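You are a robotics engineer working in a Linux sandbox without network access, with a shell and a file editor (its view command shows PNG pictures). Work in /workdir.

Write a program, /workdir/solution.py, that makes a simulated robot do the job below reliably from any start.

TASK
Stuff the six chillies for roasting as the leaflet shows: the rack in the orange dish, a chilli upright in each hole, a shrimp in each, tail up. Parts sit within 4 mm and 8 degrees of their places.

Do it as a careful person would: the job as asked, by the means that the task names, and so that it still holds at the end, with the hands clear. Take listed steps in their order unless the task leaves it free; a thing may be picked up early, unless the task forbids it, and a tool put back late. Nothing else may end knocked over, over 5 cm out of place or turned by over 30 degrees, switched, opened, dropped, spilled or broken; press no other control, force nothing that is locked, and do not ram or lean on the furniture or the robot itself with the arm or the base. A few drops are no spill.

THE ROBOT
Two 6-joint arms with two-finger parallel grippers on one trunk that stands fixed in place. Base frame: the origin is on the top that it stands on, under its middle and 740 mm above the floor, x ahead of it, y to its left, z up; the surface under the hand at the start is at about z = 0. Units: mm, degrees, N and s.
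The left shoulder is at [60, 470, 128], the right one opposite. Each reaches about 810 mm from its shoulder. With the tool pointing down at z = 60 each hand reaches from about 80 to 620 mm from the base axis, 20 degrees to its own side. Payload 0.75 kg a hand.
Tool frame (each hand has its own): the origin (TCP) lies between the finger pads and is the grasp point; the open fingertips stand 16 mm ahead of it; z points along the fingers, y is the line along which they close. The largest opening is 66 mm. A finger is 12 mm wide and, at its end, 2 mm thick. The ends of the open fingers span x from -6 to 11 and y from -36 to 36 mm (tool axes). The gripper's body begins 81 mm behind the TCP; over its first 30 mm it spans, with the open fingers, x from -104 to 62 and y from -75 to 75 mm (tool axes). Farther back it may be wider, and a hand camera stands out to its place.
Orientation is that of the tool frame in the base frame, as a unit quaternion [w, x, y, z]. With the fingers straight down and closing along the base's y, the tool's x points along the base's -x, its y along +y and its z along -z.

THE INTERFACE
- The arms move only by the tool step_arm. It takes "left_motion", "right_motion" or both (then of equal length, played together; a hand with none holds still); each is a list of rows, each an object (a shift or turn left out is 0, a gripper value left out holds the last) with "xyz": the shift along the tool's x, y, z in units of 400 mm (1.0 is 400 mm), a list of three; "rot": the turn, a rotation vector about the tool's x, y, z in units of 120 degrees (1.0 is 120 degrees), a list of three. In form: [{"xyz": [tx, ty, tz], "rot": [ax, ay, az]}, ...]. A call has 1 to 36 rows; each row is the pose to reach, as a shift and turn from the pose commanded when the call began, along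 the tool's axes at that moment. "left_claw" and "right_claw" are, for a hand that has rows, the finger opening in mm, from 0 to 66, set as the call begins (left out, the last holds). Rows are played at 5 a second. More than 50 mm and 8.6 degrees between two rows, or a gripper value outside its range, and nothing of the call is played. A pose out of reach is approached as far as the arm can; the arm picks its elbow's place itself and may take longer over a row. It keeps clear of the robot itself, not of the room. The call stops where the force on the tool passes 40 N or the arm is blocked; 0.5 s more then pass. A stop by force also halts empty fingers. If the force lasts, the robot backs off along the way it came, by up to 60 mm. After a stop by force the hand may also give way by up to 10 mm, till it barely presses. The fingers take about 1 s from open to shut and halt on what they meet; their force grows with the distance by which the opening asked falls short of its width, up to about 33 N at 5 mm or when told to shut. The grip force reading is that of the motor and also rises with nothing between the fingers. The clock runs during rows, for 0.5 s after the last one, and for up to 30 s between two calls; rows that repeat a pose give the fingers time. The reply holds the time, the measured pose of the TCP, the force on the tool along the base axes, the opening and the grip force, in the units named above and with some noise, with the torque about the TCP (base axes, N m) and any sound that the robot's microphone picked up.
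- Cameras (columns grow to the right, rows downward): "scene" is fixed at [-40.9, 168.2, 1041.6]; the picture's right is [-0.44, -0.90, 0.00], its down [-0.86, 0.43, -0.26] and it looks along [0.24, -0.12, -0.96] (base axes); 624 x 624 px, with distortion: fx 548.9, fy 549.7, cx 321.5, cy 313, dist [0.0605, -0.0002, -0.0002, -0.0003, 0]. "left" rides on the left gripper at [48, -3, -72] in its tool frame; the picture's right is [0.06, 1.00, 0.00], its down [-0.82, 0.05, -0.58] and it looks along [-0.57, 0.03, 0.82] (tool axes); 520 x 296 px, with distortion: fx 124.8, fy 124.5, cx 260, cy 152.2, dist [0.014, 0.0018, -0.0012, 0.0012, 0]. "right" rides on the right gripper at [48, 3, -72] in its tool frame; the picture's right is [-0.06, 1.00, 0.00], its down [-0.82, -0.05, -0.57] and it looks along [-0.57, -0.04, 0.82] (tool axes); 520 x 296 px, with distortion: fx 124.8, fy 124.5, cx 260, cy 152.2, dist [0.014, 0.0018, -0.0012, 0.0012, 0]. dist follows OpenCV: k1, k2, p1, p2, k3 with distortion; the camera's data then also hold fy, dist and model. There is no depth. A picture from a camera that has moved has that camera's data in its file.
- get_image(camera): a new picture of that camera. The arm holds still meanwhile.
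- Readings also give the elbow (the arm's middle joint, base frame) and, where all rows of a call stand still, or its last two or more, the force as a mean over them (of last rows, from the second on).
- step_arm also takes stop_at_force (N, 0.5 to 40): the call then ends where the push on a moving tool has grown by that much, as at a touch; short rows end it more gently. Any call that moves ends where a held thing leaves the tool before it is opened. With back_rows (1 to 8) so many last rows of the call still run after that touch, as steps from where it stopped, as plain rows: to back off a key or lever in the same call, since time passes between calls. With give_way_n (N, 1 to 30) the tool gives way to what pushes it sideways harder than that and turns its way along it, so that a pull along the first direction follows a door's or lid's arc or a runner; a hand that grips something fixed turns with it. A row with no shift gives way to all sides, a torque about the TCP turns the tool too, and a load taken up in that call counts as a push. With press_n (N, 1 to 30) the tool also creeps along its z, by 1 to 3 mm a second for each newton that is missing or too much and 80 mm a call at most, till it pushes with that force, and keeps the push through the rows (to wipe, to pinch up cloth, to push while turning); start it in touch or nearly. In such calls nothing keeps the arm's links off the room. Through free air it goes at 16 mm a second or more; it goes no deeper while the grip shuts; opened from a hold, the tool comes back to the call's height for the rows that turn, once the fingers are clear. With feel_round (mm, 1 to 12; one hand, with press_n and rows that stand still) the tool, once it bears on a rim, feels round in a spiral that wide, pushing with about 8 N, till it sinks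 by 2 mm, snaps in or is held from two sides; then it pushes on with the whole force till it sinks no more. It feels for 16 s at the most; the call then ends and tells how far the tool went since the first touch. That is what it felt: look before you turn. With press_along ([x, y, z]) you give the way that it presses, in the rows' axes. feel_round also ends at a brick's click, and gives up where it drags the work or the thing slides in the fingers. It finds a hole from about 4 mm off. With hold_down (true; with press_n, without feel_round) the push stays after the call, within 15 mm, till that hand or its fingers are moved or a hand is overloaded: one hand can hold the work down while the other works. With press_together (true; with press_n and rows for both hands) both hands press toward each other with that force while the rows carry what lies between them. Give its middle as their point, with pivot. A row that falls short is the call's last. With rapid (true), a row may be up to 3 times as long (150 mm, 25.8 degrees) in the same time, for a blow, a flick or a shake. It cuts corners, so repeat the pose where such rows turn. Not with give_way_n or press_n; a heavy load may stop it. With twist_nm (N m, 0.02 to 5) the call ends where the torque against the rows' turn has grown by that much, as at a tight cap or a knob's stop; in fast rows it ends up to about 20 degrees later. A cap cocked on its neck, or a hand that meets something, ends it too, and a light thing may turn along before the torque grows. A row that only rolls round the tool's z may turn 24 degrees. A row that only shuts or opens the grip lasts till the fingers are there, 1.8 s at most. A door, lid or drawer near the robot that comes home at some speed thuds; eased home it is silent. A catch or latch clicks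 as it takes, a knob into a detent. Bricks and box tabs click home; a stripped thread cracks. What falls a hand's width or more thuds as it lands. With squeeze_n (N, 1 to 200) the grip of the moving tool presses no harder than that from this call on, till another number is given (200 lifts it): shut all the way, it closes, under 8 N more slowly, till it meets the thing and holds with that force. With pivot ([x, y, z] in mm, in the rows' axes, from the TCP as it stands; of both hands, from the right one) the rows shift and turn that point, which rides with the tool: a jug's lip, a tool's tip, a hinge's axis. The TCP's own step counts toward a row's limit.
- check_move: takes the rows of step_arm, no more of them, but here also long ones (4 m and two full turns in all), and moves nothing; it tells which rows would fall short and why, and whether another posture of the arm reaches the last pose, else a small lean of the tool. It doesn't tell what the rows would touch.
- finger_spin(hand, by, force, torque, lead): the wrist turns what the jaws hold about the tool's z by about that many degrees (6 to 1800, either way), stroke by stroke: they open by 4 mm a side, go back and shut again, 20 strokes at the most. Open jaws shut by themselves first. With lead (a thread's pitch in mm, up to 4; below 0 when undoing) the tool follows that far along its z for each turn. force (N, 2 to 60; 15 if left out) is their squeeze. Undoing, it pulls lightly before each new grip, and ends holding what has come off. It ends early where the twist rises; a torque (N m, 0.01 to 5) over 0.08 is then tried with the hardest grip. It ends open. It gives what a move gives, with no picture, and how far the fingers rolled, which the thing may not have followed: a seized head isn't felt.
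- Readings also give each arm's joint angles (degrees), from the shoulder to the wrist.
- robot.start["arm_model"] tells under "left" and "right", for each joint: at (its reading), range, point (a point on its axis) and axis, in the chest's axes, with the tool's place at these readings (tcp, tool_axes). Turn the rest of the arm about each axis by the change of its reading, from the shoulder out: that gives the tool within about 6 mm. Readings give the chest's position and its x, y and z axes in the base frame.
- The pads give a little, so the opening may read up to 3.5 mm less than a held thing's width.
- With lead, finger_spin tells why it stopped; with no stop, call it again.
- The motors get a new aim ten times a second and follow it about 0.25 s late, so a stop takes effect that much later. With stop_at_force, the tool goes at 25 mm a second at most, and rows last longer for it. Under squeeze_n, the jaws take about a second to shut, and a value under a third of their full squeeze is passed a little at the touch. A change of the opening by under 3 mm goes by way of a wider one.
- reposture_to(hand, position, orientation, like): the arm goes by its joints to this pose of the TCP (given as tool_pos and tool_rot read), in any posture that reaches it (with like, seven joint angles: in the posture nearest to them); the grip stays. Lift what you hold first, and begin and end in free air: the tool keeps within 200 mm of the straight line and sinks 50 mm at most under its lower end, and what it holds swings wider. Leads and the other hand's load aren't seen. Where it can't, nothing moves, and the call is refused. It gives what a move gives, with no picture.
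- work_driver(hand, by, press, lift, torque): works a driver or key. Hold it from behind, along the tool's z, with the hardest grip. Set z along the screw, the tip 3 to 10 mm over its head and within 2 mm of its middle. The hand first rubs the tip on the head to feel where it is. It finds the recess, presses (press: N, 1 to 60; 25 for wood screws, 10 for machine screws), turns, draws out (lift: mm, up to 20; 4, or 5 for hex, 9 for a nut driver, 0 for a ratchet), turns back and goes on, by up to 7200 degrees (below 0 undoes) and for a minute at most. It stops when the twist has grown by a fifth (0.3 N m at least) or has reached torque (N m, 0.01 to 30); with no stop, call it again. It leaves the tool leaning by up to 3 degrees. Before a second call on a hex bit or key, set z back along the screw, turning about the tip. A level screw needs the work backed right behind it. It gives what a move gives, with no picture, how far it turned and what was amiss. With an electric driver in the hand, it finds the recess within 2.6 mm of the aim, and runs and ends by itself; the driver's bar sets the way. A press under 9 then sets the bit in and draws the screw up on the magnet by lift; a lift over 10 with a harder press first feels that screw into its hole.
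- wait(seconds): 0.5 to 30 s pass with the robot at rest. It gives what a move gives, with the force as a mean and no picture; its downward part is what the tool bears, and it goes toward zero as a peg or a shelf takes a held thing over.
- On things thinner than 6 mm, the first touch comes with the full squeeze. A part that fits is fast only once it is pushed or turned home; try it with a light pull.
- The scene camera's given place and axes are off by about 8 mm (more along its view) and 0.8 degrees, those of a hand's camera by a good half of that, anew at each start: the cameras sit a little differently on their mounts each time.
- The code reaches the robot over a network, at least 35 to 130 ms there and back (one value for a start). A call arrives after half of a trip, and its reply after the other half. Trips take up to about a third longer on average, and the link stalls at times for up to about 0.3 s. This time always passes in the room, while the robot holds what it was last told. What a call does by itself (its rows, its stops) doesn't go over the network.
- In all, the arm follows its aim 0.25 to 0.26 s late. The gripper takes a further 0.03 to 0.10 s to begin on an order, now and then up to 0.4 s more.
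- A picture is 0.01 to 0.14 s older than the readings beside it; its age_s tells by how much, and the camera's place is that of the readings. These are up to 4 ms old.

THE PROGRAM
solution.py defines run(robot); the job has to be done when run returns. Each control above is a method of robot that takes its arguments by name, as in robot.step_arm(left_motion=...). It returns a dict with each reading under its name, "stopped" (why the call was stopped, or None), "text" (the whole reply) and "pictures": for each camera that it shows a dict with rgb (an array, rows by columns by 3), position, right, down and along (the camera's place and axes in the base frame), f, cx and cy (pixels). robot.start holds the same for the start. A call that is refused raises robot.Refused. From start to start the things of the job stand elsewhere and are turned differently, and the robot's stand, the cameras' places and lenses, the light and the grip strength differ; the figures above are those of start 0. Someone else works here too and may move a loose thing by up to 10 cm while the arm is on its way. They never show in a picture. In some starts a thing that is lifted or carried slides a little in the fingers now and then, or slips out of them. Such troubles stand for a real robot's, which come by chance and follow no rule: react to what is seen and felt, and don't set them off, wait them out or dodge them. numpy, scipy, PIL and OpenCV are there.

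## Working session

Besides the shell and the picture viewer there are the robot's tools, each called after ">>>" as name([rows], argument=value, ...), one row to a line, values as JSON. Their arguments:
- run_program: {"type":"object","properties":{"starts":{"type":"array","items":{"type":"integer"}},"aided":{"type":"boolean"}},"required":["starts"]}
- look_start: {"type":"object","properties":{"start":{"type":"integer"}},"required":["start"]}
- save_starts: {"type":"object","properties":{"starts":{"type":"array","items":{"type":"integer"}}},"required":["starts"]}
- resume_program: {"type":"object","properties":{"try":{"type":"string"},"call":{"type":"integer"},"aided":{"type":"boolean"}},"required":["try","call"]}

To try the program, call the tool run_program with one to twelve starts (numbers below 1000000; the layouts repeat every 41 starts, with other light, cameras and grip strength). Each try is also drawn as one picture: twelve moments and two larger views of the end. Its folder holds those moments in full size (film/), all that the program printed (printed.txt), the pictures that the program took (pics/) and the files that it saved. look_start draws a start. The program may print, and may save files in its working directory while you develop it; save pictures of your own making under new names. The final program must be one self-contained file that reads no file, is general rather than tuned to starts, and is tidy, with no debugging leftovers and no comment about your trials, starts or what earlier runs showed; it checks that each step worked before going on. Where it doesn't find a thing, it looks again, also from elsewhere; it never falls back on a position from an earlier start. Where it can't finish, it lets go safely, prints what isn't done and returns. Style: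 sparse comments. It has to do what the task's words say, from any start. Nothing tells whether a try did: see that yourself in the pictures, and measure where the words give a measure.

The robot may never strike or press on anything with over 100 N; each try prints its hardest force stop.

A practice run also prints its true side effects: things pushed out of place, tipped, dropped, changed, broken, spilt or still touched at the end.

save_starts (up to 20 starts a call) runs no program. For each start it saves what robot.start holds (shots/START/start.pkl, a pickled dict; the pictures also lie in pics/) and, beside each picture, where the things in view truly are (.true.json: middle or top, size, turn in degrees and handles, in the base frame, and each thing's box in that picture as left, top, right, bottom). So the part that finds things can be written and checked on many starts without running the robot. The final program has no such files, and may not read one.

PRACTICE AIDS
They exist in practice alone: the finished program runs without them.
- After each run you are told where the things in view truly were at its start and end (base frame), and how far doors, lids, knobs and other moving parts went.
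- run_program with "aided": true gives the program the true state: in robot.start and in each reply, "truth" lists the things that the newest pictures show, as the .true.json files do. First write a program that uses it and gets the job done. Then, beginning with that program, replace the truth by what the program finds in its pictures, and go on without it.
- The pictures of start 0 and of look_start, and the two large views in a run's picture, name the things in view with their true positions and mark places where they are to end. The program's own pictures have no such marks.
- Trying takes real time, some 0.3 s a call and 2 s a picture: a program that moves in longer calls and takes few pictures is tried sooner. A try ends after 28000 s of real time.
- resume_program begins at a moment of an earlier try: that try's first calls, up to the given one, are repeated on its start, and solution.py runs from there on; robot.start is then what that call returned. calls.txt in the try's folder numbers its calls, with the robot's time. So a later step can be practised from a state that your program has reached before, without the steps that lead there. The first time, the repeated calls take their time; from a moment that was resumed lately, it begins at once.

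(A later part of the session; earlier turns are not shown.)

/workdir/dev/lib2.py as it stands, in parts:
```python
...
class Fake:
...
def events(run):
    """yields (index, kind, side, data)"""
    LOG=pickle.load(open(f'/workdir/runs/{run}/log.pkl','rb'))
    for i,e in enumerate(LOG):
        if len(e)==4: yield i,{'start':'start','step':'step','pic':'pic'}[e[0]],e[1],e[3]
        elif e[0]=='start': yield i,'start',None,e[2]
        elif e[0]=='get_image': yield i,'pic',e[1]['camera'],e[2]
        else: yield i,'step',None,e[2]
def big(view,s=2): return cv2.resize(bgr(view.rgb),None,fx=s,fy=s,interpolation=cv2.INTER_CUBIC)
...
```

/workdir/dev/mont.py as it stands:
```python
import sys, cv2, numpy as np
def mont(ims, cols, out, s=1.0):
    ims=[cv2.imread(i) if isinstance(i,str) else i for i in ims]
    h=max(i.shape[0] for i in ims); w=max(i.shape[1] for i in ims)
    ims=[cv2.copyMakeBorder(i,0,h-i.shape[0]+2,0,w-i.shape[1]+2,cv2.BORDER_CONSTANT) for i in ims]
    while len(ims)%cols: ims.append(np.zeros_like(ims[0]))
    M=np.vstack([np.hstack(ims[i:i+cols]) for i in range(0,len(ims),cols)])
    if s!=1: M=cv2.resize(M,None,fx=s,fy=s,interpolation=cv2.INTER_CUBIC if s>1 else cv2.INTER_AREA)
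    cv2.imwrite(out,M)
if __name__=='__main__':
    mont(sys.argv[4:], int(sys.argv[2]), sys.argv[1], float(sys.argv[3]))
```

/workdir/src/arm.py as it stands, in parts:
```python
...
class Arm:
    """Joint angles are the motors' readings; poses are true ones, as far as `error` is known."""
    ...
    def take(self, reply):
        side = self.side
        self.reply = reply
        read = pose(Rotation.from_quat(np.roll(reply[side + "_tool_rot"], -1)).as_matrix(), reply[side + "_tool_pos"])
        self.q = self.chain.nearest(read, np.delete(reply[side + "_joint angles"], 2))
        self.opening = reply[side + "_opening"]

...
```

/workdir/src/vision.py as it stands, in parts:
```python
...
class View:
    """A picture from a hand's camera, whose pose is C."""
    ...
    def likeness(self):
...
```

```bash
cd /workdir; cat dev/aid.py dev/lib2.py dev/t7.py dev/t4.py dev/e10.py dev/mock.py
```

```text
import pickle, time
np.set_printoptions(precision=1, suppress=True, linewidth=200)
def tpose(t): return flat_pose(t['centre'][0],t['centre'][1],t['yaw'])
def named(tr,n): return [t for t in tr if t['name']==n]
LOG=[]; QUIET=True
class Rec:
    def __init__(s,r): s.r=r; s.start=r.start; LOG.append(('start',None,r.start))
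    def __getattr__(s,n):
        def f(**k):
            d=getattr(s.r,n)(**k); LOG.append((n,k,d))
            if d.get('stopped'): print('STOPPED',len(LOG)-1,d['stopped'])
            return d
        return f
def dump(): pickle.dump(LOG,open('log.pkl','wb'))
def chilli_pose(t):
    a=heading(t['yaw']+66)*np.cos(np.radians(9))+UP*np.sin(np.radians(9)); y=unit(np.cross(UP,a))
    return pose(np.c_[np.cross(y,a),y,a],np.array(t['centre'])-36*a)
def shrimp_pose(t):
    x,z=heading(t['yaw']),heading(t['yaw']+90)
    return pose(np.c_[x,np.cross(z,x),z],np.array(t['centre'])-18*x-32*z)
def calib(arms,start):
    x,P=pickle.load(open('/workdir/dev/cal.pkl','rb'))[f'005_start{start}']
    W=World(arms); W.keep(x,P); W.known=set(EDGES); return W
def look(robot,arm,names=()):
    d=robot.get_image(camera=arm.side)
    print('  pic',len(LOG)-1,[(t['name'][-6:],t['centre'],t['yaw'],t['tilt']) for t in d['truth'] if t['name'] in names])
    return d['truth']
def go(arm,T,step=15,settle=1.5,**k):
    p=arm.line(T,step)
    if p is None: print('no line',T[:3,3]); raise RuntimeError
    arm.follow(p,**k); e0=gap(arm.T,T)[0]; n=len(LOG)
    e=arm.settle(T,settle) if settle else e0
    if not QUIET: print(f'  go {len(LOG)-1} err {e0:.1f} -> {e:.1f} in {len(LOG)-n}', 'F',arm.reply[arm.side+'_force'],'open',arm.opening)
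def jump(arm,T):
    q=arm.solve(T)
    if q is None: print('no ik',T[:3,3]); raise RuntimeError
    arm.follow([q]); print('  jump',len(LOG)-1,q,f'err {gap(arm.T,T)[0]:.1f}')

def chilli_balls(T): return np.c_[apply(T,[[0,0,z] for z in(6,18,32,46,58)]),[6,10,13,15.5,19]]
def shrimp_balls(T): return np.c_[apply(T,[[0,0,6],[0,0,17],[0,0,28],[0,0,38],[4,0,49],[13,0,57],[25,0,60],[38,0,60]]),[7.5,8.5,8.5,8.5,8,6,6,9]]
def make_room(W,rack,chillies,shrimps,other):
    r=Room()
    for n in('chilli board','shrimp board'): r.box(W.spot(n),[-137 if n[0]=='s' else -125,-120,0],[137 if n[0]=='s' else 125,120,8])
    r.box(W.spot('dish'),[-114,-67,0],[114,67,26.5]); r.box(rack,[-93,-58,0],[93,58,42])
    for s in(-1,1): r.box(rack,[s*93-2,-22,0],[s*93+2,22,70])
    for T in chillies: r.rod(apply(T,[0,0,6]),apply(T,[0,0,60]),6,19)
    for T in shrimps: r.rod(apply(T,[0,0,6]),apply(T,[1,0,43]),8.5); r.rod(apply(T,[1,0,43]),apply(T,[18,0,60]),8,6); r.rod(apply(T,[18,0,60]),apply(T,[38,0,60]),6,9)
    r.box(pose(rot([0,20,0]),[480,0,0]),[0,-350,-50],[200,350,285]); r.rod([0,0,0],[0,0,1100],55)
    for y in(470,-470): r.box(pose(None,[60,y,0]),[-105,-105,0],[105,105,75])
    return r
def travel(arm,room,T,balls):
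    q=arm.solve(T,2); rt=find_route(arm,room,q,balls)
    if rt is None: print('no route'); raise RuntimeError
    arm.follow(rt); print('  travel',len(LOG)-1,len(rt),q,f'err {gap(arm.T,T)[0]:.1f}')
import pickle, sys, glob, json, os, time
sys.path.insert(0,'/workdir/dev')
from mont import mont
for f in os.environ.get('PARTS','kin arm room vision world').split(): exec(open(f'/workdir/src/{f}.py').read())
np.set_printoptions(precision=2, suppress=True, linewidth=200)
TN={'dish':'roasting dish','rack':'chilli rack','chilli board':'chilli board','shrimp board':'shrimp board'}
def bgr(a): return np.ascontiguousarray(np.clip(a,0,255).astype(np.uint8)[...,::-1])
def tpose(t): return flat_pose(t['centre'][0],t['centre'][1],t['yaw'])
def named(tr,n): return [t for t in tr if t['name']==n]
class Fake:
    def __init__(s,start): s.start=start
def events(run):
    """yields (index, kind, side, data)"""
    LOG=pickle.load(open(f'/workdir/runs/{run}/log.pkl','rb'))
    for i,e in enumerate(LOG):
        if len(e)==4: yield i,{'start':'start','step':'step','pic':'pic'}[e[0]],e[1],e[3]
        elif e[0]=='start': yield i,'start',None,e[2]
        elif e[0]=='get_image': yield i,'pic',e[1]['camera'],e[2]
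        else: yield i,'step',None,e[2]
def big(view,s=2): return cv2.resize(bgr(view.rgb),None,fx=s,fy=s,interpolation=cv2.INTER_CUBIC)
def dots(im,px,s=2,col=(255,0,0),r=1):
    for p in px: cv2.circle(im,tuple(np.clip((p+0.5)*s-0.5,-999,9999).round().astype(int)),r,col,-1)
    return im
def rectify(view,T,z,hx,hy,res):
    xs=np.arange(-hx,hx,res); ys=np.arange(hy,-hy,-res)
    P=np.stack([*np.meshgrid(xs,ys),np.full((len(ys),len(xs)),z)],-1)
    return bgr(cv2.remap(view.rgb,view.pixels(apply(T,P)).astype(np.float32),None,cv2.INTER_CUBIC))
import os; os.environ['PARTS']='kin arm room vision shapes world food'
exec(open('/workdir/dev/lib2.py').read())
cv2.setNumThreads(1)
runs=sorted(os.path.basename(r) for r in glob.glob('/workdir/runs/014_*'))[int(sys.argv[1])::2]
for run in runs:
    tr={}; items=[]
    for i,k,s,d in events(run):
        for t in d.get('truth',[]):
            tr.setdefault(t['name'],t)
            if t not in items: items.append(t)
    log=[]; n=0; res=[]
    def cover(name):
        r=Room()
        if name!='rack' and 'rack' in W.known: r.box(W.spot('rack'),[-93,-58,0],[93,58,42])
        return r
    for i,k,s,d in events(run):
        if k=='start': arms={s:Arm(Fake(d),s) for s in('left','right')}; W=World(arms.values())
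        elif k=='step':
            for a in arms.values(): a.take(d)
        else:
            v=View(arms[s],d['pictures'][s]); W.seat_camera(v); ok=W.absorb(v,cover); n+=1; o=''.join(sorted(x[0] for x in ok))
            for name in ['shrimp board','dish','rack','chilli board','leaflet']:
                if name in W.known or (not W.known and name!='shrimp board'): continue
                g=flat_guesses(v,name)
                if not g: continue
                got=g[0][0]>0.36 and W.admit(v,name,[x[1:] for x in g[:3] if x[0]>0.36],cover)
                if g[0][0]>0.3: o+=f' {name[0]}{g[0][0]:.2f}{"+" if got else ""}'
            log.append(o)
            if n in(4,5,9,13):
                F=SHRIMP if n<9 else CHILLI; c=np.array(tr[F.board]['centre'][:2]); t0=time.time()
                good=[];bad=[]
                for sc,x,y,yaw,rest in F.guesses(v,c-200,c+200)[:14]:
                    if sc<.2: break
                    T=F.lying(x,y,yaw,rest,8); T,cnt,sh=fit(F.shape.outline,T,pose(None,F.centre(T)),[1,1,6,3,3,.7],[(v,Room().hides)])
                    e=min(np.linalg.norm(F.centre(T)-t['centre']+np.r_[c-W.x[SPOTS[F.board]][:2],0]*(F.board in W.known)) for t in items if t['name'].endswith(F.name))
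                    (good if e<4 else bad).append(f'{sc:.2f}/{sh:.2f}'.replace('0.',''))
                res.append(f'{F.name[0]}{n} '+' '.join(good)+' BAD '+' '.join(bad[:4]))
    print(run[4:],'|'.join(log))
    t=tr['chilli leaflet']; t['centre']=list(np.array(t['centre'])-96.5*heading(t['yaw']+90)); TN['leaflet']='chilli leaflet'
    print('    ',{n[0]:np.r_[W.x[SPOTS[n]][:2]-tr[TN[n]]['centre'][:2],wrap(W.x[SPOTS[n]][2]-tr[TN[n]]['yaw'],180)].round(1).tolist() for n in sorted(W.known)})
    if run in runs[:2]: print('\n'.join(res))
import os; os.environ['PARTS']='kin arm room vision shapes world'
__name__='x'; exec(open('/workdir/dev/t2.py').read())
def chilli_pose(t):
    a=heading(t['yaw']+66)*np.cos(np.radians(9))+UP*np.sin(np.radians(9)); y=unit(np.cross(UP,a))
    return pose(np.c_[np.cross(y,a),y,a],np.array(t['centre'])-36*a)
def shrimp_pose(t):
    R=rot([0,0,t['yaw']])@rot([-t['tilt'],0,0])
    return pose(R,np.array(t['centre'])-R@[18,0,32])
data={'c':[],'s':[]}
for run in sorted(os.path.basename(r) for r in glob.glob('/workdir/runs/014_*')):
    for n,v,W,d in replay(run):
        if n in(1,9): continue
        for t in d['truth']:
            if t['name'] in('hollow chilli','whole shrimp'):
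                k=t['name'].split()[1][0]; T=(chilli_pose if k=='c' else shrimp_pose)(t); sh=chilli_shape() if k=='c' else shrimp_shape()
                p=apply(inv(v.C)@T,sh.centres)
                if v.clear(v.project(p),14).all() and p[:,2].mean()<215: data[k].append((v,T,p[:,2].mean()))
print({k:len(v) for k,v in data.items()})
for k in data:
    for v,T,z in data[k]:
        v.arm=None
        for a in('gradients','colours','likeness'): v.__dict__.pop(a,None)
pickle.dump({k:[(v.__dict__,T,z) for v,T,z in sorted(d,key=lambda e:e[2])[:60]] for k,d in data.items()},open('/tmp/items.pkl','wb'))
ims=[]
for k in data:
    for v,T,z in sorted(data[k],key=lambda e:e[2])[:20:2]:
        sh=chilli_shape() if k=='c' else shrimp_shape(); E=sh.outline(apply(inv(T),v.C[:3,3])); px=v.pixels(apply(T,E[:,0]))
        c=((px.min(0)+px.max(0))/2).astype(int); im=cv2.copyMakeBorder(dots(big(v,4),px,4,(255,255,0),1),160,160,160,160,0); ims.append(im[4*c[1]:4*c[1]+320,4*c[0]:4*c[0]+320])
cv2.imwrite('/workdir/v/a.png',np.vstack([np.hstack(ims[i:i+5]) for i in range(0,20,5)]))
def bare_room():
    r=Room(); r.box(pose(),[100,-600,0],[520,600,80])
    r.box(pose(rot([0,20,0]),[462,0,0]),[0,-350,-50],[200,350,285]); r.rod([0,0,0],[0,0,1100],55)
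    for y in(470,-470): r.box(pose(None,[60,y,0]),[-105,-105,0],[105,105,75])
    return r
TOUR=[((260,290),370,180,0,0),((230,30),320,180,-90,12),((400,20),290,180,0,20),((280,130),330,-90,-90,15),((280,300),290,90,0,20),((290,40),250,135,-60,30),((270,290),270,-135,-90,25),((300,0),230,-120,-30,25)]
def run(robot):
    robot=Rec(robot); L,R=Arm(robot,'left'),Arm(robot,'right'); room=bare_room(); balls=hand_balls(66)
    try:
        park=lambda a,s:a.follow(find_route(a,room,a.solve(pose(tool_axes(180,0),[300,470*s,220])),balls))
        park(L,1)
        for a,s in((R,-1),(L,1)):
            for (x,y),d,head,toward,slant in TOUR:
                q=gaze(a,room,balls,np.array([x,y*s,0.]),d,head*s,toward*s,slant)
                rt=find_route(a,room,q,balls); a.follow(rt,rest=2); robot.get_image(camera=a.side)
            park(a,s)
    finally: dump()
"""kinematic stand-in to catch coding slips before a real try"""
import pickle,sys,copy
exec(open('/workdir/solution.py').read())
class Mock:
    def __init__(s,run):
        L=pickle.load(open(f'/workdir/runs/{run}/log.pkl','rb')); s.start=L[0][-1]; s.d=copy.deepcopy(s.start); s.d['stopped']=None
        s.T={k:pose(Rotation.from_quat(np.roll(s.d[k+'_tool_rot'],-1)).as_matrix(),s.d[k+'_tool_pos']) for k in('left','right')}
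    def step_arm(s,**k):
        for side in('left','right'):
            if side+'_motion' in k:
                r=k[side+'_motion'][-1]; s.T[side]=T=s.T[side]@pose(rot(np.array(r['rot'])*120),np.array(r['xyz'])*400)
                s.d[side+'_tool_pos']=T[:3,3]; s.d[side+'_tool_rot']=np.roll(Rotation.from_matrix(T[:3,:3]).as_quat(),1); q=Chain(side).solve(T); s.d[side+'_joint angles']=np.insert(q,2,0)
                if side+'_claw' in k: s.d[side+'_opening']=k[side+'_claw']
        return dict(s.d)
    def wait(s,**k): return dict(s.d)
    def get_image(s,camera): return dict(s.start)
dump=lambda:0
run(Mock(sys.argv[1]))
```

View /workdir/start0/pics/000_scene.png

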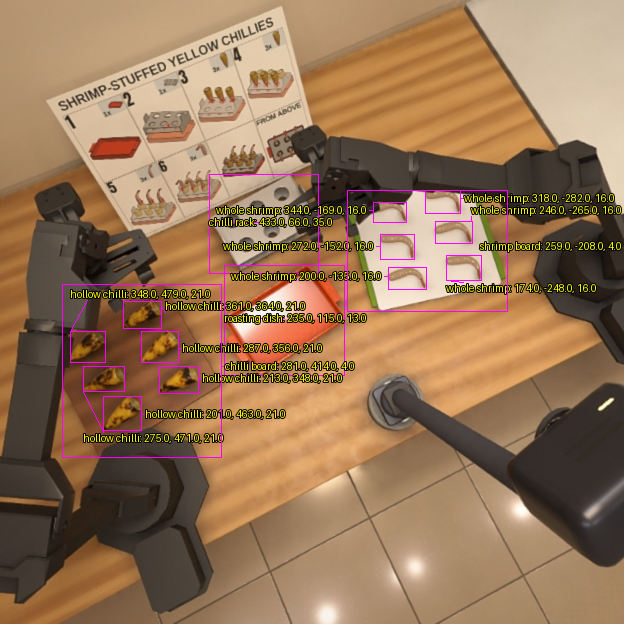

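```bash
cd /workdir; cat dev/e5.py; echo ------; cat dev/e8.py; echo -----; cat dev/e9.py; ls v runs; ls shots | head -60 | tr '\n' ' '
```

```text
START=38
def plan(arm,room,item,s,depth,target,opening,ballsof,lams,spins,fams=(1,-1),tilts=(0,)):
    out=[]
    tip=bearing(-item[:3,2])
    for fam in fams:
        for lam in lams:
            T=tool_at(tool_axes(tip if fam>0 else tip+180,fam*lam),apply(item,[0,0,s]),depth); q=arm.solve(T)
            if q is None: continue
            c1=clearance(arm,room,q,hand_balls(opening)[144:]); c0=clearance(arm,room,q,hand_balls(opening)[:144])
            if c1<4 or c0<1: continue
            G=inv(T)@item
            for psi in spins:
              for tl in tilts:
                P=target@pose(rot([0,0,psi]))@pose(rot([tl,0,0]))@inv(G); q2=arm.solve(P)
                if q2 is None or arm.solve(shifted(P,[0,0,60])) is None: continue
                c2=clearance(arm,room,q2,hand_balls(opening-8)[144:]); c3=clearance(arm,room,q2,hand_balls(opening-8)[:144])
                out.append((min(c1,14)+min(c2,14)+2*min(c3,4)-strain(q)-strain(q2)-abs(q2-q).max()/40-abs(tl)/2,fam,lam,psi,tl,np.array([c0,c1,c2,c3]),T,P,G))
    out.sort(key=lambda o:-o[0]); print('  plan',len(out),[o[:6] for o in out[:1]]); return out[0]
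def run(robot):
    robot=Rec(robot); L,R=Arm(robot,'left'),Arm(robot,'right'); W=calib((L,R),START)
    try:
        tr=robot.start['truth']; dish=W.spot('dish'); rack=W.spot('rack')
        chs=[chilli_pose(t) for t in named(tr,'hollow chilli')]; shs=[shrimp_pose(t) for t in named(tr,'whole shrimp')]
        room=make_room(W,rack,chs,shs,R)
        travel(R,room,pose(tool_axes(180,0),[300,-470,220]),hand_balls(66))
        def over(T,z,lean=0):
            return tool_at(tool_axes(bearing(T[:3,0])+180,lean),T[:3,3]+[0,0,z],12)
        travel(L,room,over(rack,100,-10),hand_balls(66)); L.grip(48)
        rack=tpose(named(look(robot,L,['chilli rack']),'chilli rack')[0])
        go(L,over(rack,62,-10)); go(L,over(rack,42,-10),8)
        print('grip',L.grip(0,rows=7),L.reply['left_finger_force']); look(robot,L,['chilli rack'])
        go(L,over(rack,90,-10),10,0)
        go(L,over(dish,90,-10),30); go(L,over(dish,76,-10)); look(robot,L,['chilli rack','roasting dish'])
        go(L,over(dish,55,-10),6); look(robot,L,['chilli rack','roasting dish'])
        go(L,over(dish,43,-10),4,0,free=False); look(robot,L,['chilli rack','roasting dish'])
        L.grip(42); go(L,over(dish,130,-10),15,0); t=named(look(robot,L,['chilli rack','roasting dish']),'chilli rack')[0]
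        rack=shifted(tpose(t),[0,0,t['centre'][2]-35])
        holes=sorted(apply(rack,HOLES),key=lambda h:-(apply(inv(rack),h)[1]*np.sign(rack[0,1])*10+ -h[1]*.01))
        chs.sort(key=lambda T:T[1,3]); up=[]
        for k in range(6):
            item=chs.pop(0); room=make_room(W,rack,chs+up,shs,R); seat=pose(None,holes[k]-[0,0,42])
            sc,fam,lam,psi,tl,c,T,P,G=plan(L,room,item,60,7,seat,52,chilli_balls,(25,30,35,40),range(0,360,10),(1,) if k%2==0 else (-1,))
            L.grip(52,rows=1); travel(L,make_room(W,rack,chs+up+[item],shs,R),shifted(T,[0,0,45]),hand_balls(52)); L.settle(shifted(T,[0,0,45])); look(robot,L)
            go(L,T,10); look(robot,L); print('grip',L.grip(0,[200,200,15,15,8,8][k],rows=7),L.reply['left_finger_force']); look(robot,L)
            go(L,shifted(T,[0,0,50]),15,0); print('  want',apply(L.T@G,[0,0,36])); look(robot,L,['hollow chilli'])
            balls=np.vstack([hand_balls(30),chilli_balls(G)])
            travel(L,room,shifted(P,[0,0,55]),balls); L.settle(shifted(P,[0,0,55])); print('  want',apply(L.T@G,[0,0,36])); look(robot,L,['hollow chilli'])
            go(L,shifted(P,[0,0,4]),10); look(robot,L,['hollow chilli'])
            L.grip(42,200); look(robot,L,['hollow chilli']); go(L,shifted(P,[0,0,50]),15,0); look(robot,L,['hollow chilli']); up.append(seat)
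        travel(L,make_room(W,rack,up,shs,R),pose(tool_axes(180,0),[300,470,220]),hand_balls(42))
        robot.get_image(camera='scene')
    finally:
        dump()
------
START=38
def plan(arm,room,item,s,depth,target,opening,ballsof,lams,spins,fams=(1,-1),tilts=(0,)):
    out=[]
    tip=bearing(-item[:3,2])
    for fam in fams:
        for lam in lams:
            T=tool_at(tool_axes(tip if fam>0 else tip+180,fam*lam),apply(item,[0,0,s]),depth); q=arm.solve(T)
            if q is None: continue
            c1=clearance(arm,room,q,hand_balls(opening)[144:]); c0=clearance(arm,room,q,hand_balls(opening)[:144])
            if c1<4 or c0<1: continue
            G=inv(T)@item
            for psi in spins:
              for tl in tilts:
                P=target@pose(rot([0,0,psi]))@pose(rot([tl,0,0]))@inv(G); q2=arm.solve(P)
                if q2 is None or arm.solve(shifted(P,[0,0,60])) is None: continue
                c2=clearance(arm,room,q2,hand_balls(opening-8)[144:]); c3=clearance(arm,room,q2,hand_balls(opening-8)[:144])
                out.append((min(c1,14)+min(c2,14)+2*min(c3,4)-strain(q)-strain(q2)-abs(q2-q).max()/40-abs(tl)/2,fam,lam,psi,tl,np.array([c0,c1,c2,c3]),T,P,G))
    out.sort(key=lambda o:-o[0]); print('  plan',len(out),[o[:6] for o in out[:1]]); return out[0]

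def upright_pose(t,sign=1):
    R=rot([0,0,t['yaw']])@rot([0,sign*t['tilt'],0])
    return pose(R,np.array(t['centre'])-R@[18,0,32])
def standing(robot,arm,at):
    d=robot.get_image(camera=arm.side)
    t=min(named(d['truth'],'whole shrimp'),key=lambda t:np.linalg.norm(np.array(t['centre'])-at-[0,0,70]))
    c=min(named(d['truth'],'hollow chilli'),key=lambda t:np.linalg.norm(np.array(t['centre'])-at-[0,0,36]))
    rel=rot([0,0,-t['yaw']])@(np.array(t['centre'])-c['centre'])
    print('   S',len(LOG)-1,'rel',rel,'yaw',t['yaw'],'tilt',t['tilt'],t['foot_top_z'],'| ch',c['centre'],c['tilt'])
    return t,c
def run(robot):
    robot=Rec(robot); L,R=Arm(robot,'left'),Arm(robot,'right'); W=calib((L,R),START)
    try:
        tr=pickle.load(open('/workdir/runs/008_start38/log.pkl','rb'))[0][2]['truth']; dish=W.spot('dish'); rack=flat_pose(200,119,-118,4)
        chs=[chilli_pose(t) for t in named(tr,'hollow chilli') if t['centre'][1]>400 or t['centre'][0]<250]; shs=[shrimp_pose(t) for t in named(tr,'whole shrimp')]
        up=[pose(None,[200,54,4]),pose(None,[227,105,4])]
        travel(L,make_room(W,rack,up+chs,shs,R),pose(tool_axes(180,0),[250,400,220]),hand_balls(42))
        shs.sort(key=lambda T:-T[1,3])
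        item=shs.pop(0); room=make_room(W,rack,chs+up,shs,L); at=up[0][:3,3]; seat=pose(None,at+[0,0,44])
        sc,fam,lam,psi,tl,c,T,P,G=plan(R,room,item,35,3,seat,36,shrimp_balls,(30,35,40),range(0,360,10),(-1,),(0,))
        R.grip(36,rows=1); travel(R,make_room(W,rack,chs+up,shs+[item],L),shifted(T,[0,0,40]),hand_balls(36)); R.settle(shifted(T,[0,0,40])); look(robot,R)
        go(R,T,10); look(robot,R); print('grip',R.grip(0,12,rows=7),R.reply['right_finger_force']); look(robot,R)
        go(R,shifted(T,[0,0,50]),15,0); look(robot,R)
        balls=np.vstack([hand_balls(16),shrimp_balls(G)])
        travel(R,room,shifted(P,[0,0,40]),balls); R.settle(shifted(P,[0,0,40])); t,c=standing(robot,R,at)
        G=inv(R.T)@upright_pose(t,-1); P=pose(rot([0,0,t['yaw']]),np.r_[c['centre'][:2],47])@inv(G)
        go(R,shifted(P,[0,0,36])); standing(robot,R,at)
        go(R,P,6,0); standing(robot,R,at)
        R.grip(28,200); standing(robot,R,at)
        back=shifted(P,-P[:3,2]*35); go(R,back,15,0); go(R,shifted(back,[0,0,40]),15,0); t,c=standing(robot,R,at)
        for lean,off,dz in[(0,0,1),(0,0,-2),(0,2,0),(0,4,0),(0,0,-6),(0,0,-12)]:
            print('TRY',lean,off,dz)
            S=upright_pose(t); T=tool_at(tool_axes(t['yaw']+180,-6),apply(S,[5,0,50]),6)
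            if R.T[2,3]>140 or gap(R.T,T)[1]>20: jump(R,shifted(T,[0,0,60]))
            R.grip(32,rows=1); go(R,shifted(T,[0,0,25])); go(R,T,8); print('grip',R.grip(0,15,rows=7))
            t,c=standing(robot,R,at); G=inv(R.T)@upright_pose(t)
            want=pose(rot([0,0,t['yaw']])@rot([0,lean,0]),np.r_[c['centre'][:2],41.5+dz]+heading(t['yaw'])*off)
            go(R,shifted(want@inv(G),[0,0,5]),5,1); standing(robot,R,at)
            go(R,want@inv(G),2,0,free=False); print('   z miss',R.T[2,3]-(want@inv(G))[2,3],[l for l in R.reply['text'].split('\n') if 'ound' in l]); standing(robot,R,at)
            R.grip(30,200); go(R,shifted(R.T,[0,-5,25]),10,0); t,c=standing(robot,R,at)
    finally:
        dump()
-----
START=38
def plan(arm,room,item,s,depth,target,opening,ballsof,lams,spins,fams=(1,-1),tilts=(0,)):
    out=[]
    tip=bearing(-item[:3,2])
    for fam in fams:
        for lam in lams:
            T=tool_at(tool_axes(tip if fam>0 else tip+180,fam*lam),apply(item,[0,0,s]),depth); q=arm.solve(T)
            if q is None: continue
            c1=clearance(arm,room,q,hand_balls(opening)[144:]); c0=clearance(arm,room,q,hand_balls(opening)[:144])
            if c1<4 or c0<1: continue
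            G=inv(T)@item
            for psi in spins:
              for tl in tilts:
                P=target@pose(rot([0,0,psi]))@pose(rot([tl,0,0]))@inv(G); q2=arm.solve(P)
                if q2 is None or arm.solve(shifted(P,[0,0,60])) is None: continue
                c2=clearance(arm,room,q2,hand_balls(opening-8)[144:]); c3=clearance(arm,room,q2,hand_balls(opening-8)[:144])
                out.append((min(c1,14)+min(c2,14)+2*min(c3,4)-strain(q)-strain(q2)-abs(q2-q).max()/40-abs(tl)/2,fam,lam,psi,tl,np.array([c0,c1,c2,c3]),T,P,G))
    out.sort(key=lambda o:-o[0]); print('  plan',len(out),[o[:6] for o in out[:1]]); return out[0]

def upright_pose(t,sign=1):
    R=rot([0,0,t['yaw']])@rot([0,sign*t['tilt'],0])
    return pose(R,np.array(t['centre'])-R@[18,0,32])
def standing(robot,arm,at):
    d=robot.get_image(camera=arm.side)
    t=min(named(d['truth'],'whole shrimp'),key=lambda t:np.linalg.norm(np.array(t['centre'])-at-[0,0,70]))
    c=min(named(d['truth'],'hollow chilli'),key=lambda t:np.linalg.norm(np.array(t['centre'])-at-[0,0,36]))
    rel=rot([0,0,-t['yaw']])@(np.array(t['centre'])-c['centre'])
    print('   S',len(LOG)-1,'rel',rel,'yaw',t['yaw'],'tilt',t['tilt'],t['foot_top_z'],'| ch',c['centre'],c['tilt'])
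    return t,c
def run(robot):
    robot=Rec(robot); L,R=Arm(robot,'left'),Arm(robot,'right'); W=calib((L,R),START)
    try:
        tr=pickle.load(open('/workdir/runs/008_start38/log.pkl','rb'))[0][2]['truth']; dish=W.spot('dish'); rack=flat_pose(200,119,-118,4)
        chs=[chilli_pose(t) for t in named(tr,'hollow chilli') if t['centre'][1]>400 or t['centre'][0]<250]; shs=[shrimp_pose(t) for t in named(tr,'whole shrimp')]
        up=[pose(None,[200,54,4]),pose(None,[227,105,4])]
        at=up[0][:3,3]; t,c=standing(robot,R,at)
        jump(R,pose(tool_axes(180,0),[250,-300,220])); R=L
        jump(R,pose(tool_axes(t['yaw']+180,0),[220,100,170]))
        for lean,off,dz in[(0,0,1),(0,0,-2),(0,2,0),(0,4,0),(0,0,-6),(0,0,-12)]:
            print('TRY',lean,off,dz)
            S=upright_pose(t); T=tool_at(tool_axes(t['yaw']+180,0),apply(S,[5,0,50]),6)
            if R.T[2,3]>140 or gap(R.T,T)[1]>20: jump(R,shifted(T,[0,0,60]))
            R.grip(32,rows=1); go(R,shifted(T,[0,0,25])); go(R,T,8); print('grip',R.grip(0,15,rows=7))
            t,c=standing(robot,R,at); G=inv(R.T)@upright_pose(t)
            want=pose(rot([0,0,t['yaw']])@rot([0,lean,0]),np.r_[c['centre'][:2],41.5+dz]+heading(t['yaw'])*off)
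            go(R,shifted(want@inv(G),[0,0,5]),5,1); standing(robot,R,at)
            go(R,want@inv(G),2,0,free=False); print('   z miss',R.T[2,3]-(want@inv(G))[2,3],[l for l in R.reply['text'].split('\n') if 'ound' in l]); standing(robot,R,at)
            R.grip(30,200); go(R,shifted(R.T,[0,0,25]),10,0); t,c=standing(robot,R,at)
    finally:
        dump()
runs:
003_start12
004_start12
005_start0
005_start3
005_start38
005_start9
006_start0
006_start3
007_start0
008_start38
009_start38
010_start38
011_start38
012_start38
013_start38
014_start1
014_start14
014_start15
014_start18
014_start22
014_start29
014_start30
014_start31
014_start5
014_start7

v:
005_start0.png
005_start3.png
005_start38.png
005_start9.png
a.png
b.png
ba0.txt
ba38.txt
ba9.txt
c.png
0 1 10 11 12 13 14 15 16 17 18 19 2 20 21 22 23 24 25 26 27 28 29 3 30 31 32 33 34 35 36 37 38 39 4 5 6 7 8 9 
```

```bash
cd /workdir; ls runs/013_start38 runs/013_start38/pics | head -40; cat runs/013_start38/printed.txt | head -60; cat shots/0/pics/*scene*.true.json | head -c 2500; ls start0 start0/pics
```

```text
runs/013_start38:
calls.txt
film
film.png
log.pkl
pics
printed.txt
solution.py

runs/013_start38/pics:
146_right.json
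146_right.png
147_right.json
147_right.png
163_left.json
163_left.png
167_left.json
167_left.png
169_left.json
169_left.png
172_left.json
172_left.png
178_left.json
178_left.png
183_left.json
183_left.png
185_left.json
185_left.png
189_left.json
189_left.png
197_left.json
197_left.png
200_left.json
200_left.png
202_left.json
202_left.png
205_left.json
205_left.png
212_left.json
212_left.png
   S 1 rel [21.9 -1.2 29. ] yaw -40.0 tilt 5 [34.0, 103.0] | ch [200.0, 53.0, 40.0] 2
  jump 2 [ 44.9 -18.  110.9  -7.2  88.6  42.8] err 5.4
  jump 3 [66.   9.1 88.9  0.6 82.7 25.3] err 6.2
TRY 0 0 1
  jump 4 [70.1 19.  76.8  0.6 84.8 29.4] err 1.7
grip 13.2
   S 15 rel [22.5 -2.4 28. ] yaw -39.0 tilt 5 [34.0, 103.0] | ch [200.0, 54.0, 40.0] 2
   S 18 rel [18.3 -1.9 41. ] yaw -39.0 tilt 2 [48.0, 113.0] | ch [201.0, 55.0, 40.0] 0
   z miss -0.5421440739407046 []
   S 20 rel [18.4 -0.5 34. ] yaw -39.0 tilt 2 [42.0, 106.0] | ch [201.0, 55.0, 40.0] 0
   S 23 rel [22.3  2.6 28. ] yaw -39.0 tilt 8 [32.0, 103.0] | ch [201.0, 54.0, 40.0] 1
TRY 0 0 -2
grip 13.2
   S 28 rel [22.3  2.6 27. ] yaw -39.0 tilt 8 [32.0, 103.0] | ch [201.0, 54.0, 40.0] 1
   S 33 rel [19.1 -1.3 38. ] yaw -39.0 tilt 1 [45.0, 110.0] | ch [200.0, 55.0, 40.0] 0
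   z miss -1.1044157399750105 []
   S 35 rel [19.1 -1.3 31. ] yaw -39.0 tilt 1 [38.0, 103.0] | ch [200.0, 55.0, 40.0] 0
   S 38 rel [22.6 -1.4 27. ] yaw -38.0 tilt 10 [31.0, 103.0] | ch [201.0, 53.0, 40.0] 3
TRY 0 2 0
grip 13.0
   S 45 rel [22.6 -1.4 27. ] yaw -38.0 tilt 10 [31.0, 103.0] | ch [201.0, 53.0, 40.0] 3
   S 48 rel [21.4  0.2 38. ] yaw -38.0 tilt 2 [46.0, 111.0] | ch [200.0, 53.0, 40.0] 6
   z miss 1.1995972195351783 []
   S 50 rel [20.   0.4 35. ] yaw -38.0 tilt 2 [42.0, 107.0] | ch [200.0, 53.0, 40.0] 6
   S 53 rel [23.5 -2.2 25. ] yaw -31.0 tilt 17 [26.0, 103.0] | ch [200.0, 53.0, 40.0] 6
TRY 0 4 0
grip 14.0
   S 59 rel [24.  -3.1 24. ] yaw -31.0 tilt 17 [26.0, 103.0] | ch [200.0, 54.0, 40.0] 6
   S 61 rel [21.1 -0.2 38. ] yaw -31.0 tilt 4 [45.0, 111.0] | ch [201.0, 54.0, 40.0] 5
   z miss 0.9139965910118519 []
   S 63 rel [20.6  0.7 34. ] yaw -31.0 tilt 4 [41.0, 107.0] | ch [201.0, 54.0, 40.0] 5
   S 66 rel [23.3  1.2 25. ] yaw -34.0 tilt 15 [27.0, 103.0] | ch [201.0, 54.0, 40.0] 5
TRY 0 0 -6
grip 13.9
   S 71 rel [24.1  1.8 25. ] yaw -34.0 tilt 15 [27.0, 103.0] | ch [201.0, 54.0, 40.0] 5
   S 76 rel [17.2 -0.5 32. ] yaw -34.0 tilt 2 [39.0, 105.0] | ch [201.0, 55.0, 40.0] 5
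   z miss 2.427296141323879 []
   S 78 rel [18.   0.4 29. ] yaw -35.0 tilt 1 [37.0, 102.0] | ch [200.0, 55.0, 40.0] 1
   S 81 rel [23.6 -1.4 26. ] yaw -33.0 tilt 13 [29.0, 103.0] | ch [201.0, 54.0, 40.0] 4
TRY 0 0 -12
grip 13.3
   S 89 rel [24.1 -2.2 26. ] yaw -33.0 tilt 13 [29.0, 103.0] | ch [201.0, 54.0, 40.0] 4
   S 94 rel [19.4 -0.5 29. ] yaw -33.0 tilt 2 [36.0, 102.0] | ch [200.0, 55.0, 40.0] 2
   z miss 6.115658273998079 []
   S 96 rel [20.  -1.3 28. ] yaw -33.0 tilt 4 [34.0, 102.0] | ch [200.0, 54.0, 40.0] 3
   S 99 rel [23.8 -3.6 26. ] yaw -33.0 tilt 13 [29.0, 103.0] | ch [201.0, 54.0, 40.0] 5
{"time_s": 0.0, "things": [{"name": "roasting dish", "centre": [235.0, 115.0, 13.0], "size": [228.0, 134.0, 26.0], "yaw": -82.0, "tilt": 0, "foot_top_z": [0.0, 26.0], "box": [224, 265, 344, 375]}, {"name": "chilli rack", "centre": [433.0, 66.0, 35.0], "size": [186.0, 116.0, 70.0], "yaw": -85.0, "tilt": 0, "foot_top_z": [0.0, 70.0], "box": [209, 174, 318, 273]}, {"name": "hollow chilli", "centre": [201.0, 463.0, 21.0], "size": [34.0, 33.0, 72.0], "yaw": -141.0, "tilt": 81, "foot_top_z": [-6.0, 47.0], "box": [103, 396, 141, 430]}, {"name": "whole shrimp", "centre": [200.0, -135.0, 16.0], "size": [53.0, 17.0, 64.0], "yaw": 175.0, "tilt": 92, "foot_top_z": [6.0, 25.0], "box": [388, 267, 426, 289]}, {"name": "hollow chilli", "centre": [213.0, 348.0, 21.0], "size": [34.0, 33.0, 72.0], "yaw": -155.0, "tilt": 81, "foot_top_z": [-6.0, 47.0], "box": [159, 366, 198, 393]}, {"name": "whole shrimp", "centre": [174.0, -248.0, 16.0], "size": [53.0, 17.0, 64.0], "yaw": 161.0, "tilt": 92, "foot_top_z": [6.0, 25.0], "box": [446, 255, 481, 280]}, {"name": "hollow chilli", "centre": [275.0, 471.0, 21.0], "size": [34.0, 33.0, 72.0], "yaw": -158.0, "tilt": 81, "foot_top_z": [-6.0, 47.0], "box":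 [83, 366, 124, 391]}, {"name": "whole shrimp", "centre": [272.0, -152.0, 16.0], "size": [53.0, 17.0, 64.0], "yaw": 158.0, "tilt": 92, "foot_top_z": [6.0, 25.0], "box": [380, 234, 414, 259]}, {"name": "hollow chilli", "centre": [287.0, 356.0, 21.0], "size": [34.0, 33.0, 72.0], "yaw": -144.0, "tilt": 81, "foot_top_z": [-6.0, 47.0], "box": [141, 331, 178, 362]}, {"name": "whole shrimp", "centre": [246.0, -265.0, 16.0], "size": [53.0, 17.0, 64.0], "yaw": 172.0, "tilt": 92, "foot_top_z": [6.0, 25.0], "box": [435, 221, 472, 243]}, {"name": "hollow chilli", "centre": [348.0, 479.0, 21.0], "size": [34.0, 33.0, 72.0], "yaw": -142.0, "tilt": 81, "foot_top_z": [-6.0, 47.0], "box": [70, 331, 105, 362]}, {"name": "whole shrimp", "centre": [344.0, -169.0, 16.0], "size": [53.0, 17.0, 64.0], "yaw": 174.0, "tilt": 92, "foot_top_z": [6.0, 25.0], "box": [373, 202, 406, 222]}, {"name": "hollow chilli", "centre": [361.0, 364.0, 21.0], "size": [34.0, 33.0, 72.0], "yaw": -153.0, "tilt": 81, "foot_top_z": [-6.0, 47.0], "box": [123, 301, 161, 328]}, {"name": "whole shrimp", "centre": [318.0, -282.0, 16.0], "size": [53.0, 17.0, 64.0], "yaw": 163.0, "tilt": 92, "foot_top_z": [6.0, 25.0], "box": [425, 190, 460, 213]}, {"name": "shrimp board", "centre": [259.0, -208.0, 4.0], "size": [274.0, 240.0, 8.0], "yaw": -103.start0:
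pics

start0/pics:
000_left.json
000_left.png
000_right.json
000_right.png
000_scene.json
000_scene.png
```

View /workdir/runs/013_start38/film.png

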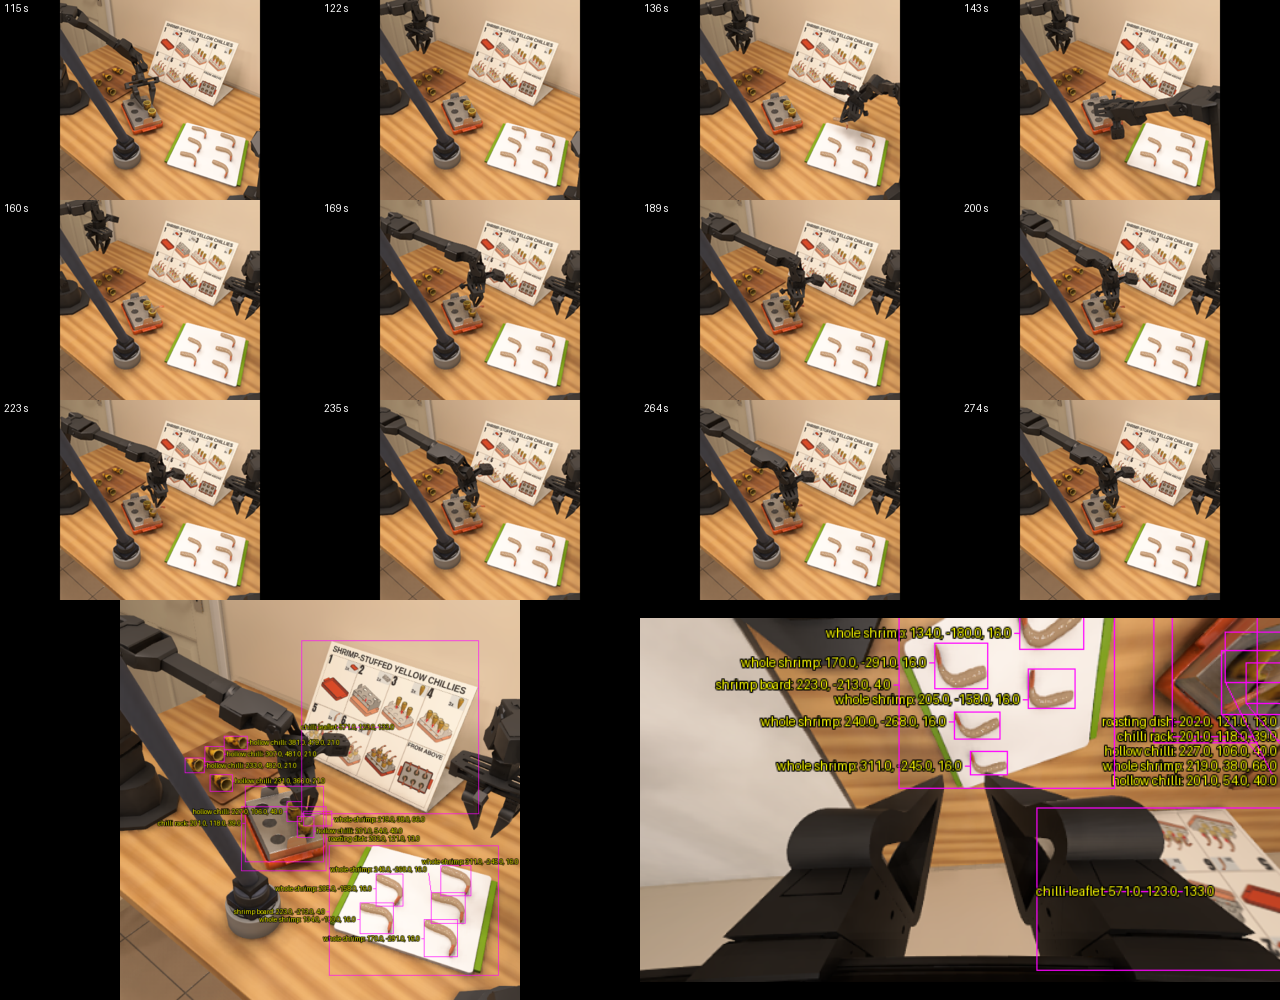

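```bash
cd /workdir; cat dev/t2.py; cat > dev/u1.py <<'E'
import os; os.environ['PARTS']='kin arm room vision shapes world food'
exec(open('/workdir/dev/lib2.py').read())
ims=[]
for run in ['014_start1','014_start14','014_start29','014_start7']:
    n=0
    for i,k,s,d in events(run):
        if k=='start': arms={s:Arm(Fake(d),s) for s in('left','right')}
        elif k=='step':
            for a in arms.values(): a.take(d)
        else:
            n+=1
            if n==15:
                v=View(arms[s],d['pictures'][s]); a=big(v,3)[:600,400:1100]
                y=cv2.resize((255*v.likeness['yellow']).astype(np.uint8),None,fx=3,fy=3)[:600,400:1100]
                ims.append(np.hstack([a,cv2.cvtColor(y,cv2.COLOR_GRAY2BGR)])[80:480])
cv2.imwrite('v/a.png',np.vstack(ims))
E
python3 dev/u1.py
```

```text
exec(open('/workdir/dev/lib2.py').read())
def replay(run,upto=99):
    tr={}
    for i,k,s,d in events(run):
        for t in d.get('truth',[]): tr.setdefault(t['name'],t)
    n=0
    for i,k,s,d in events(run):
        if k=='start':
            arms={s:Arm(Fake(d),s) for s in('left','right')}; W=World(arms.values())
            for nm in EDGES: W.x[SPOTS[nm]]=tr[TN[nm]]['centre'][:2]+[tr[TN[nm]]['yaw']]; W.P[SPOTS[nm],SPOTS[nm]]=np.eye(3)*0.16
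            W.known=set(EDGES)-{'dish'}
        elif k=='step':
            for a in arms.values(): a.take(d)
        else:
            v=View(arms[s],d['pictures'][s]); W.seat_camera(v); W.absorb(v); n+=1
            yield n,v,W,d
if __name__=='__main__':
  ims=[]
  for run,ns in(('014_start14',(5,16)),('014_start7',(5,13)),('014_start15',(10,12)),('014_start22',(8,))):
    for n,v,W,d in replay(run):
        if n in ns:
            px=v.pixels(apply(W.spot('dish'),EDGES['dish'][:,0])); c=np.clip(px.mean(0),[100,62],[420,200]).astype(int)
            im=dots(big(v,4),px,4,(255,255,0),1); ims.append(im[4*(c[1]-62):4*(c[1]+62),4*(c[0]-100):4*(c[0]+100)])
  cv2.imwrite('v/a.png',np.vstack([np.hstack(ims[i:i+2]) for i in(0,2,4)]))
```

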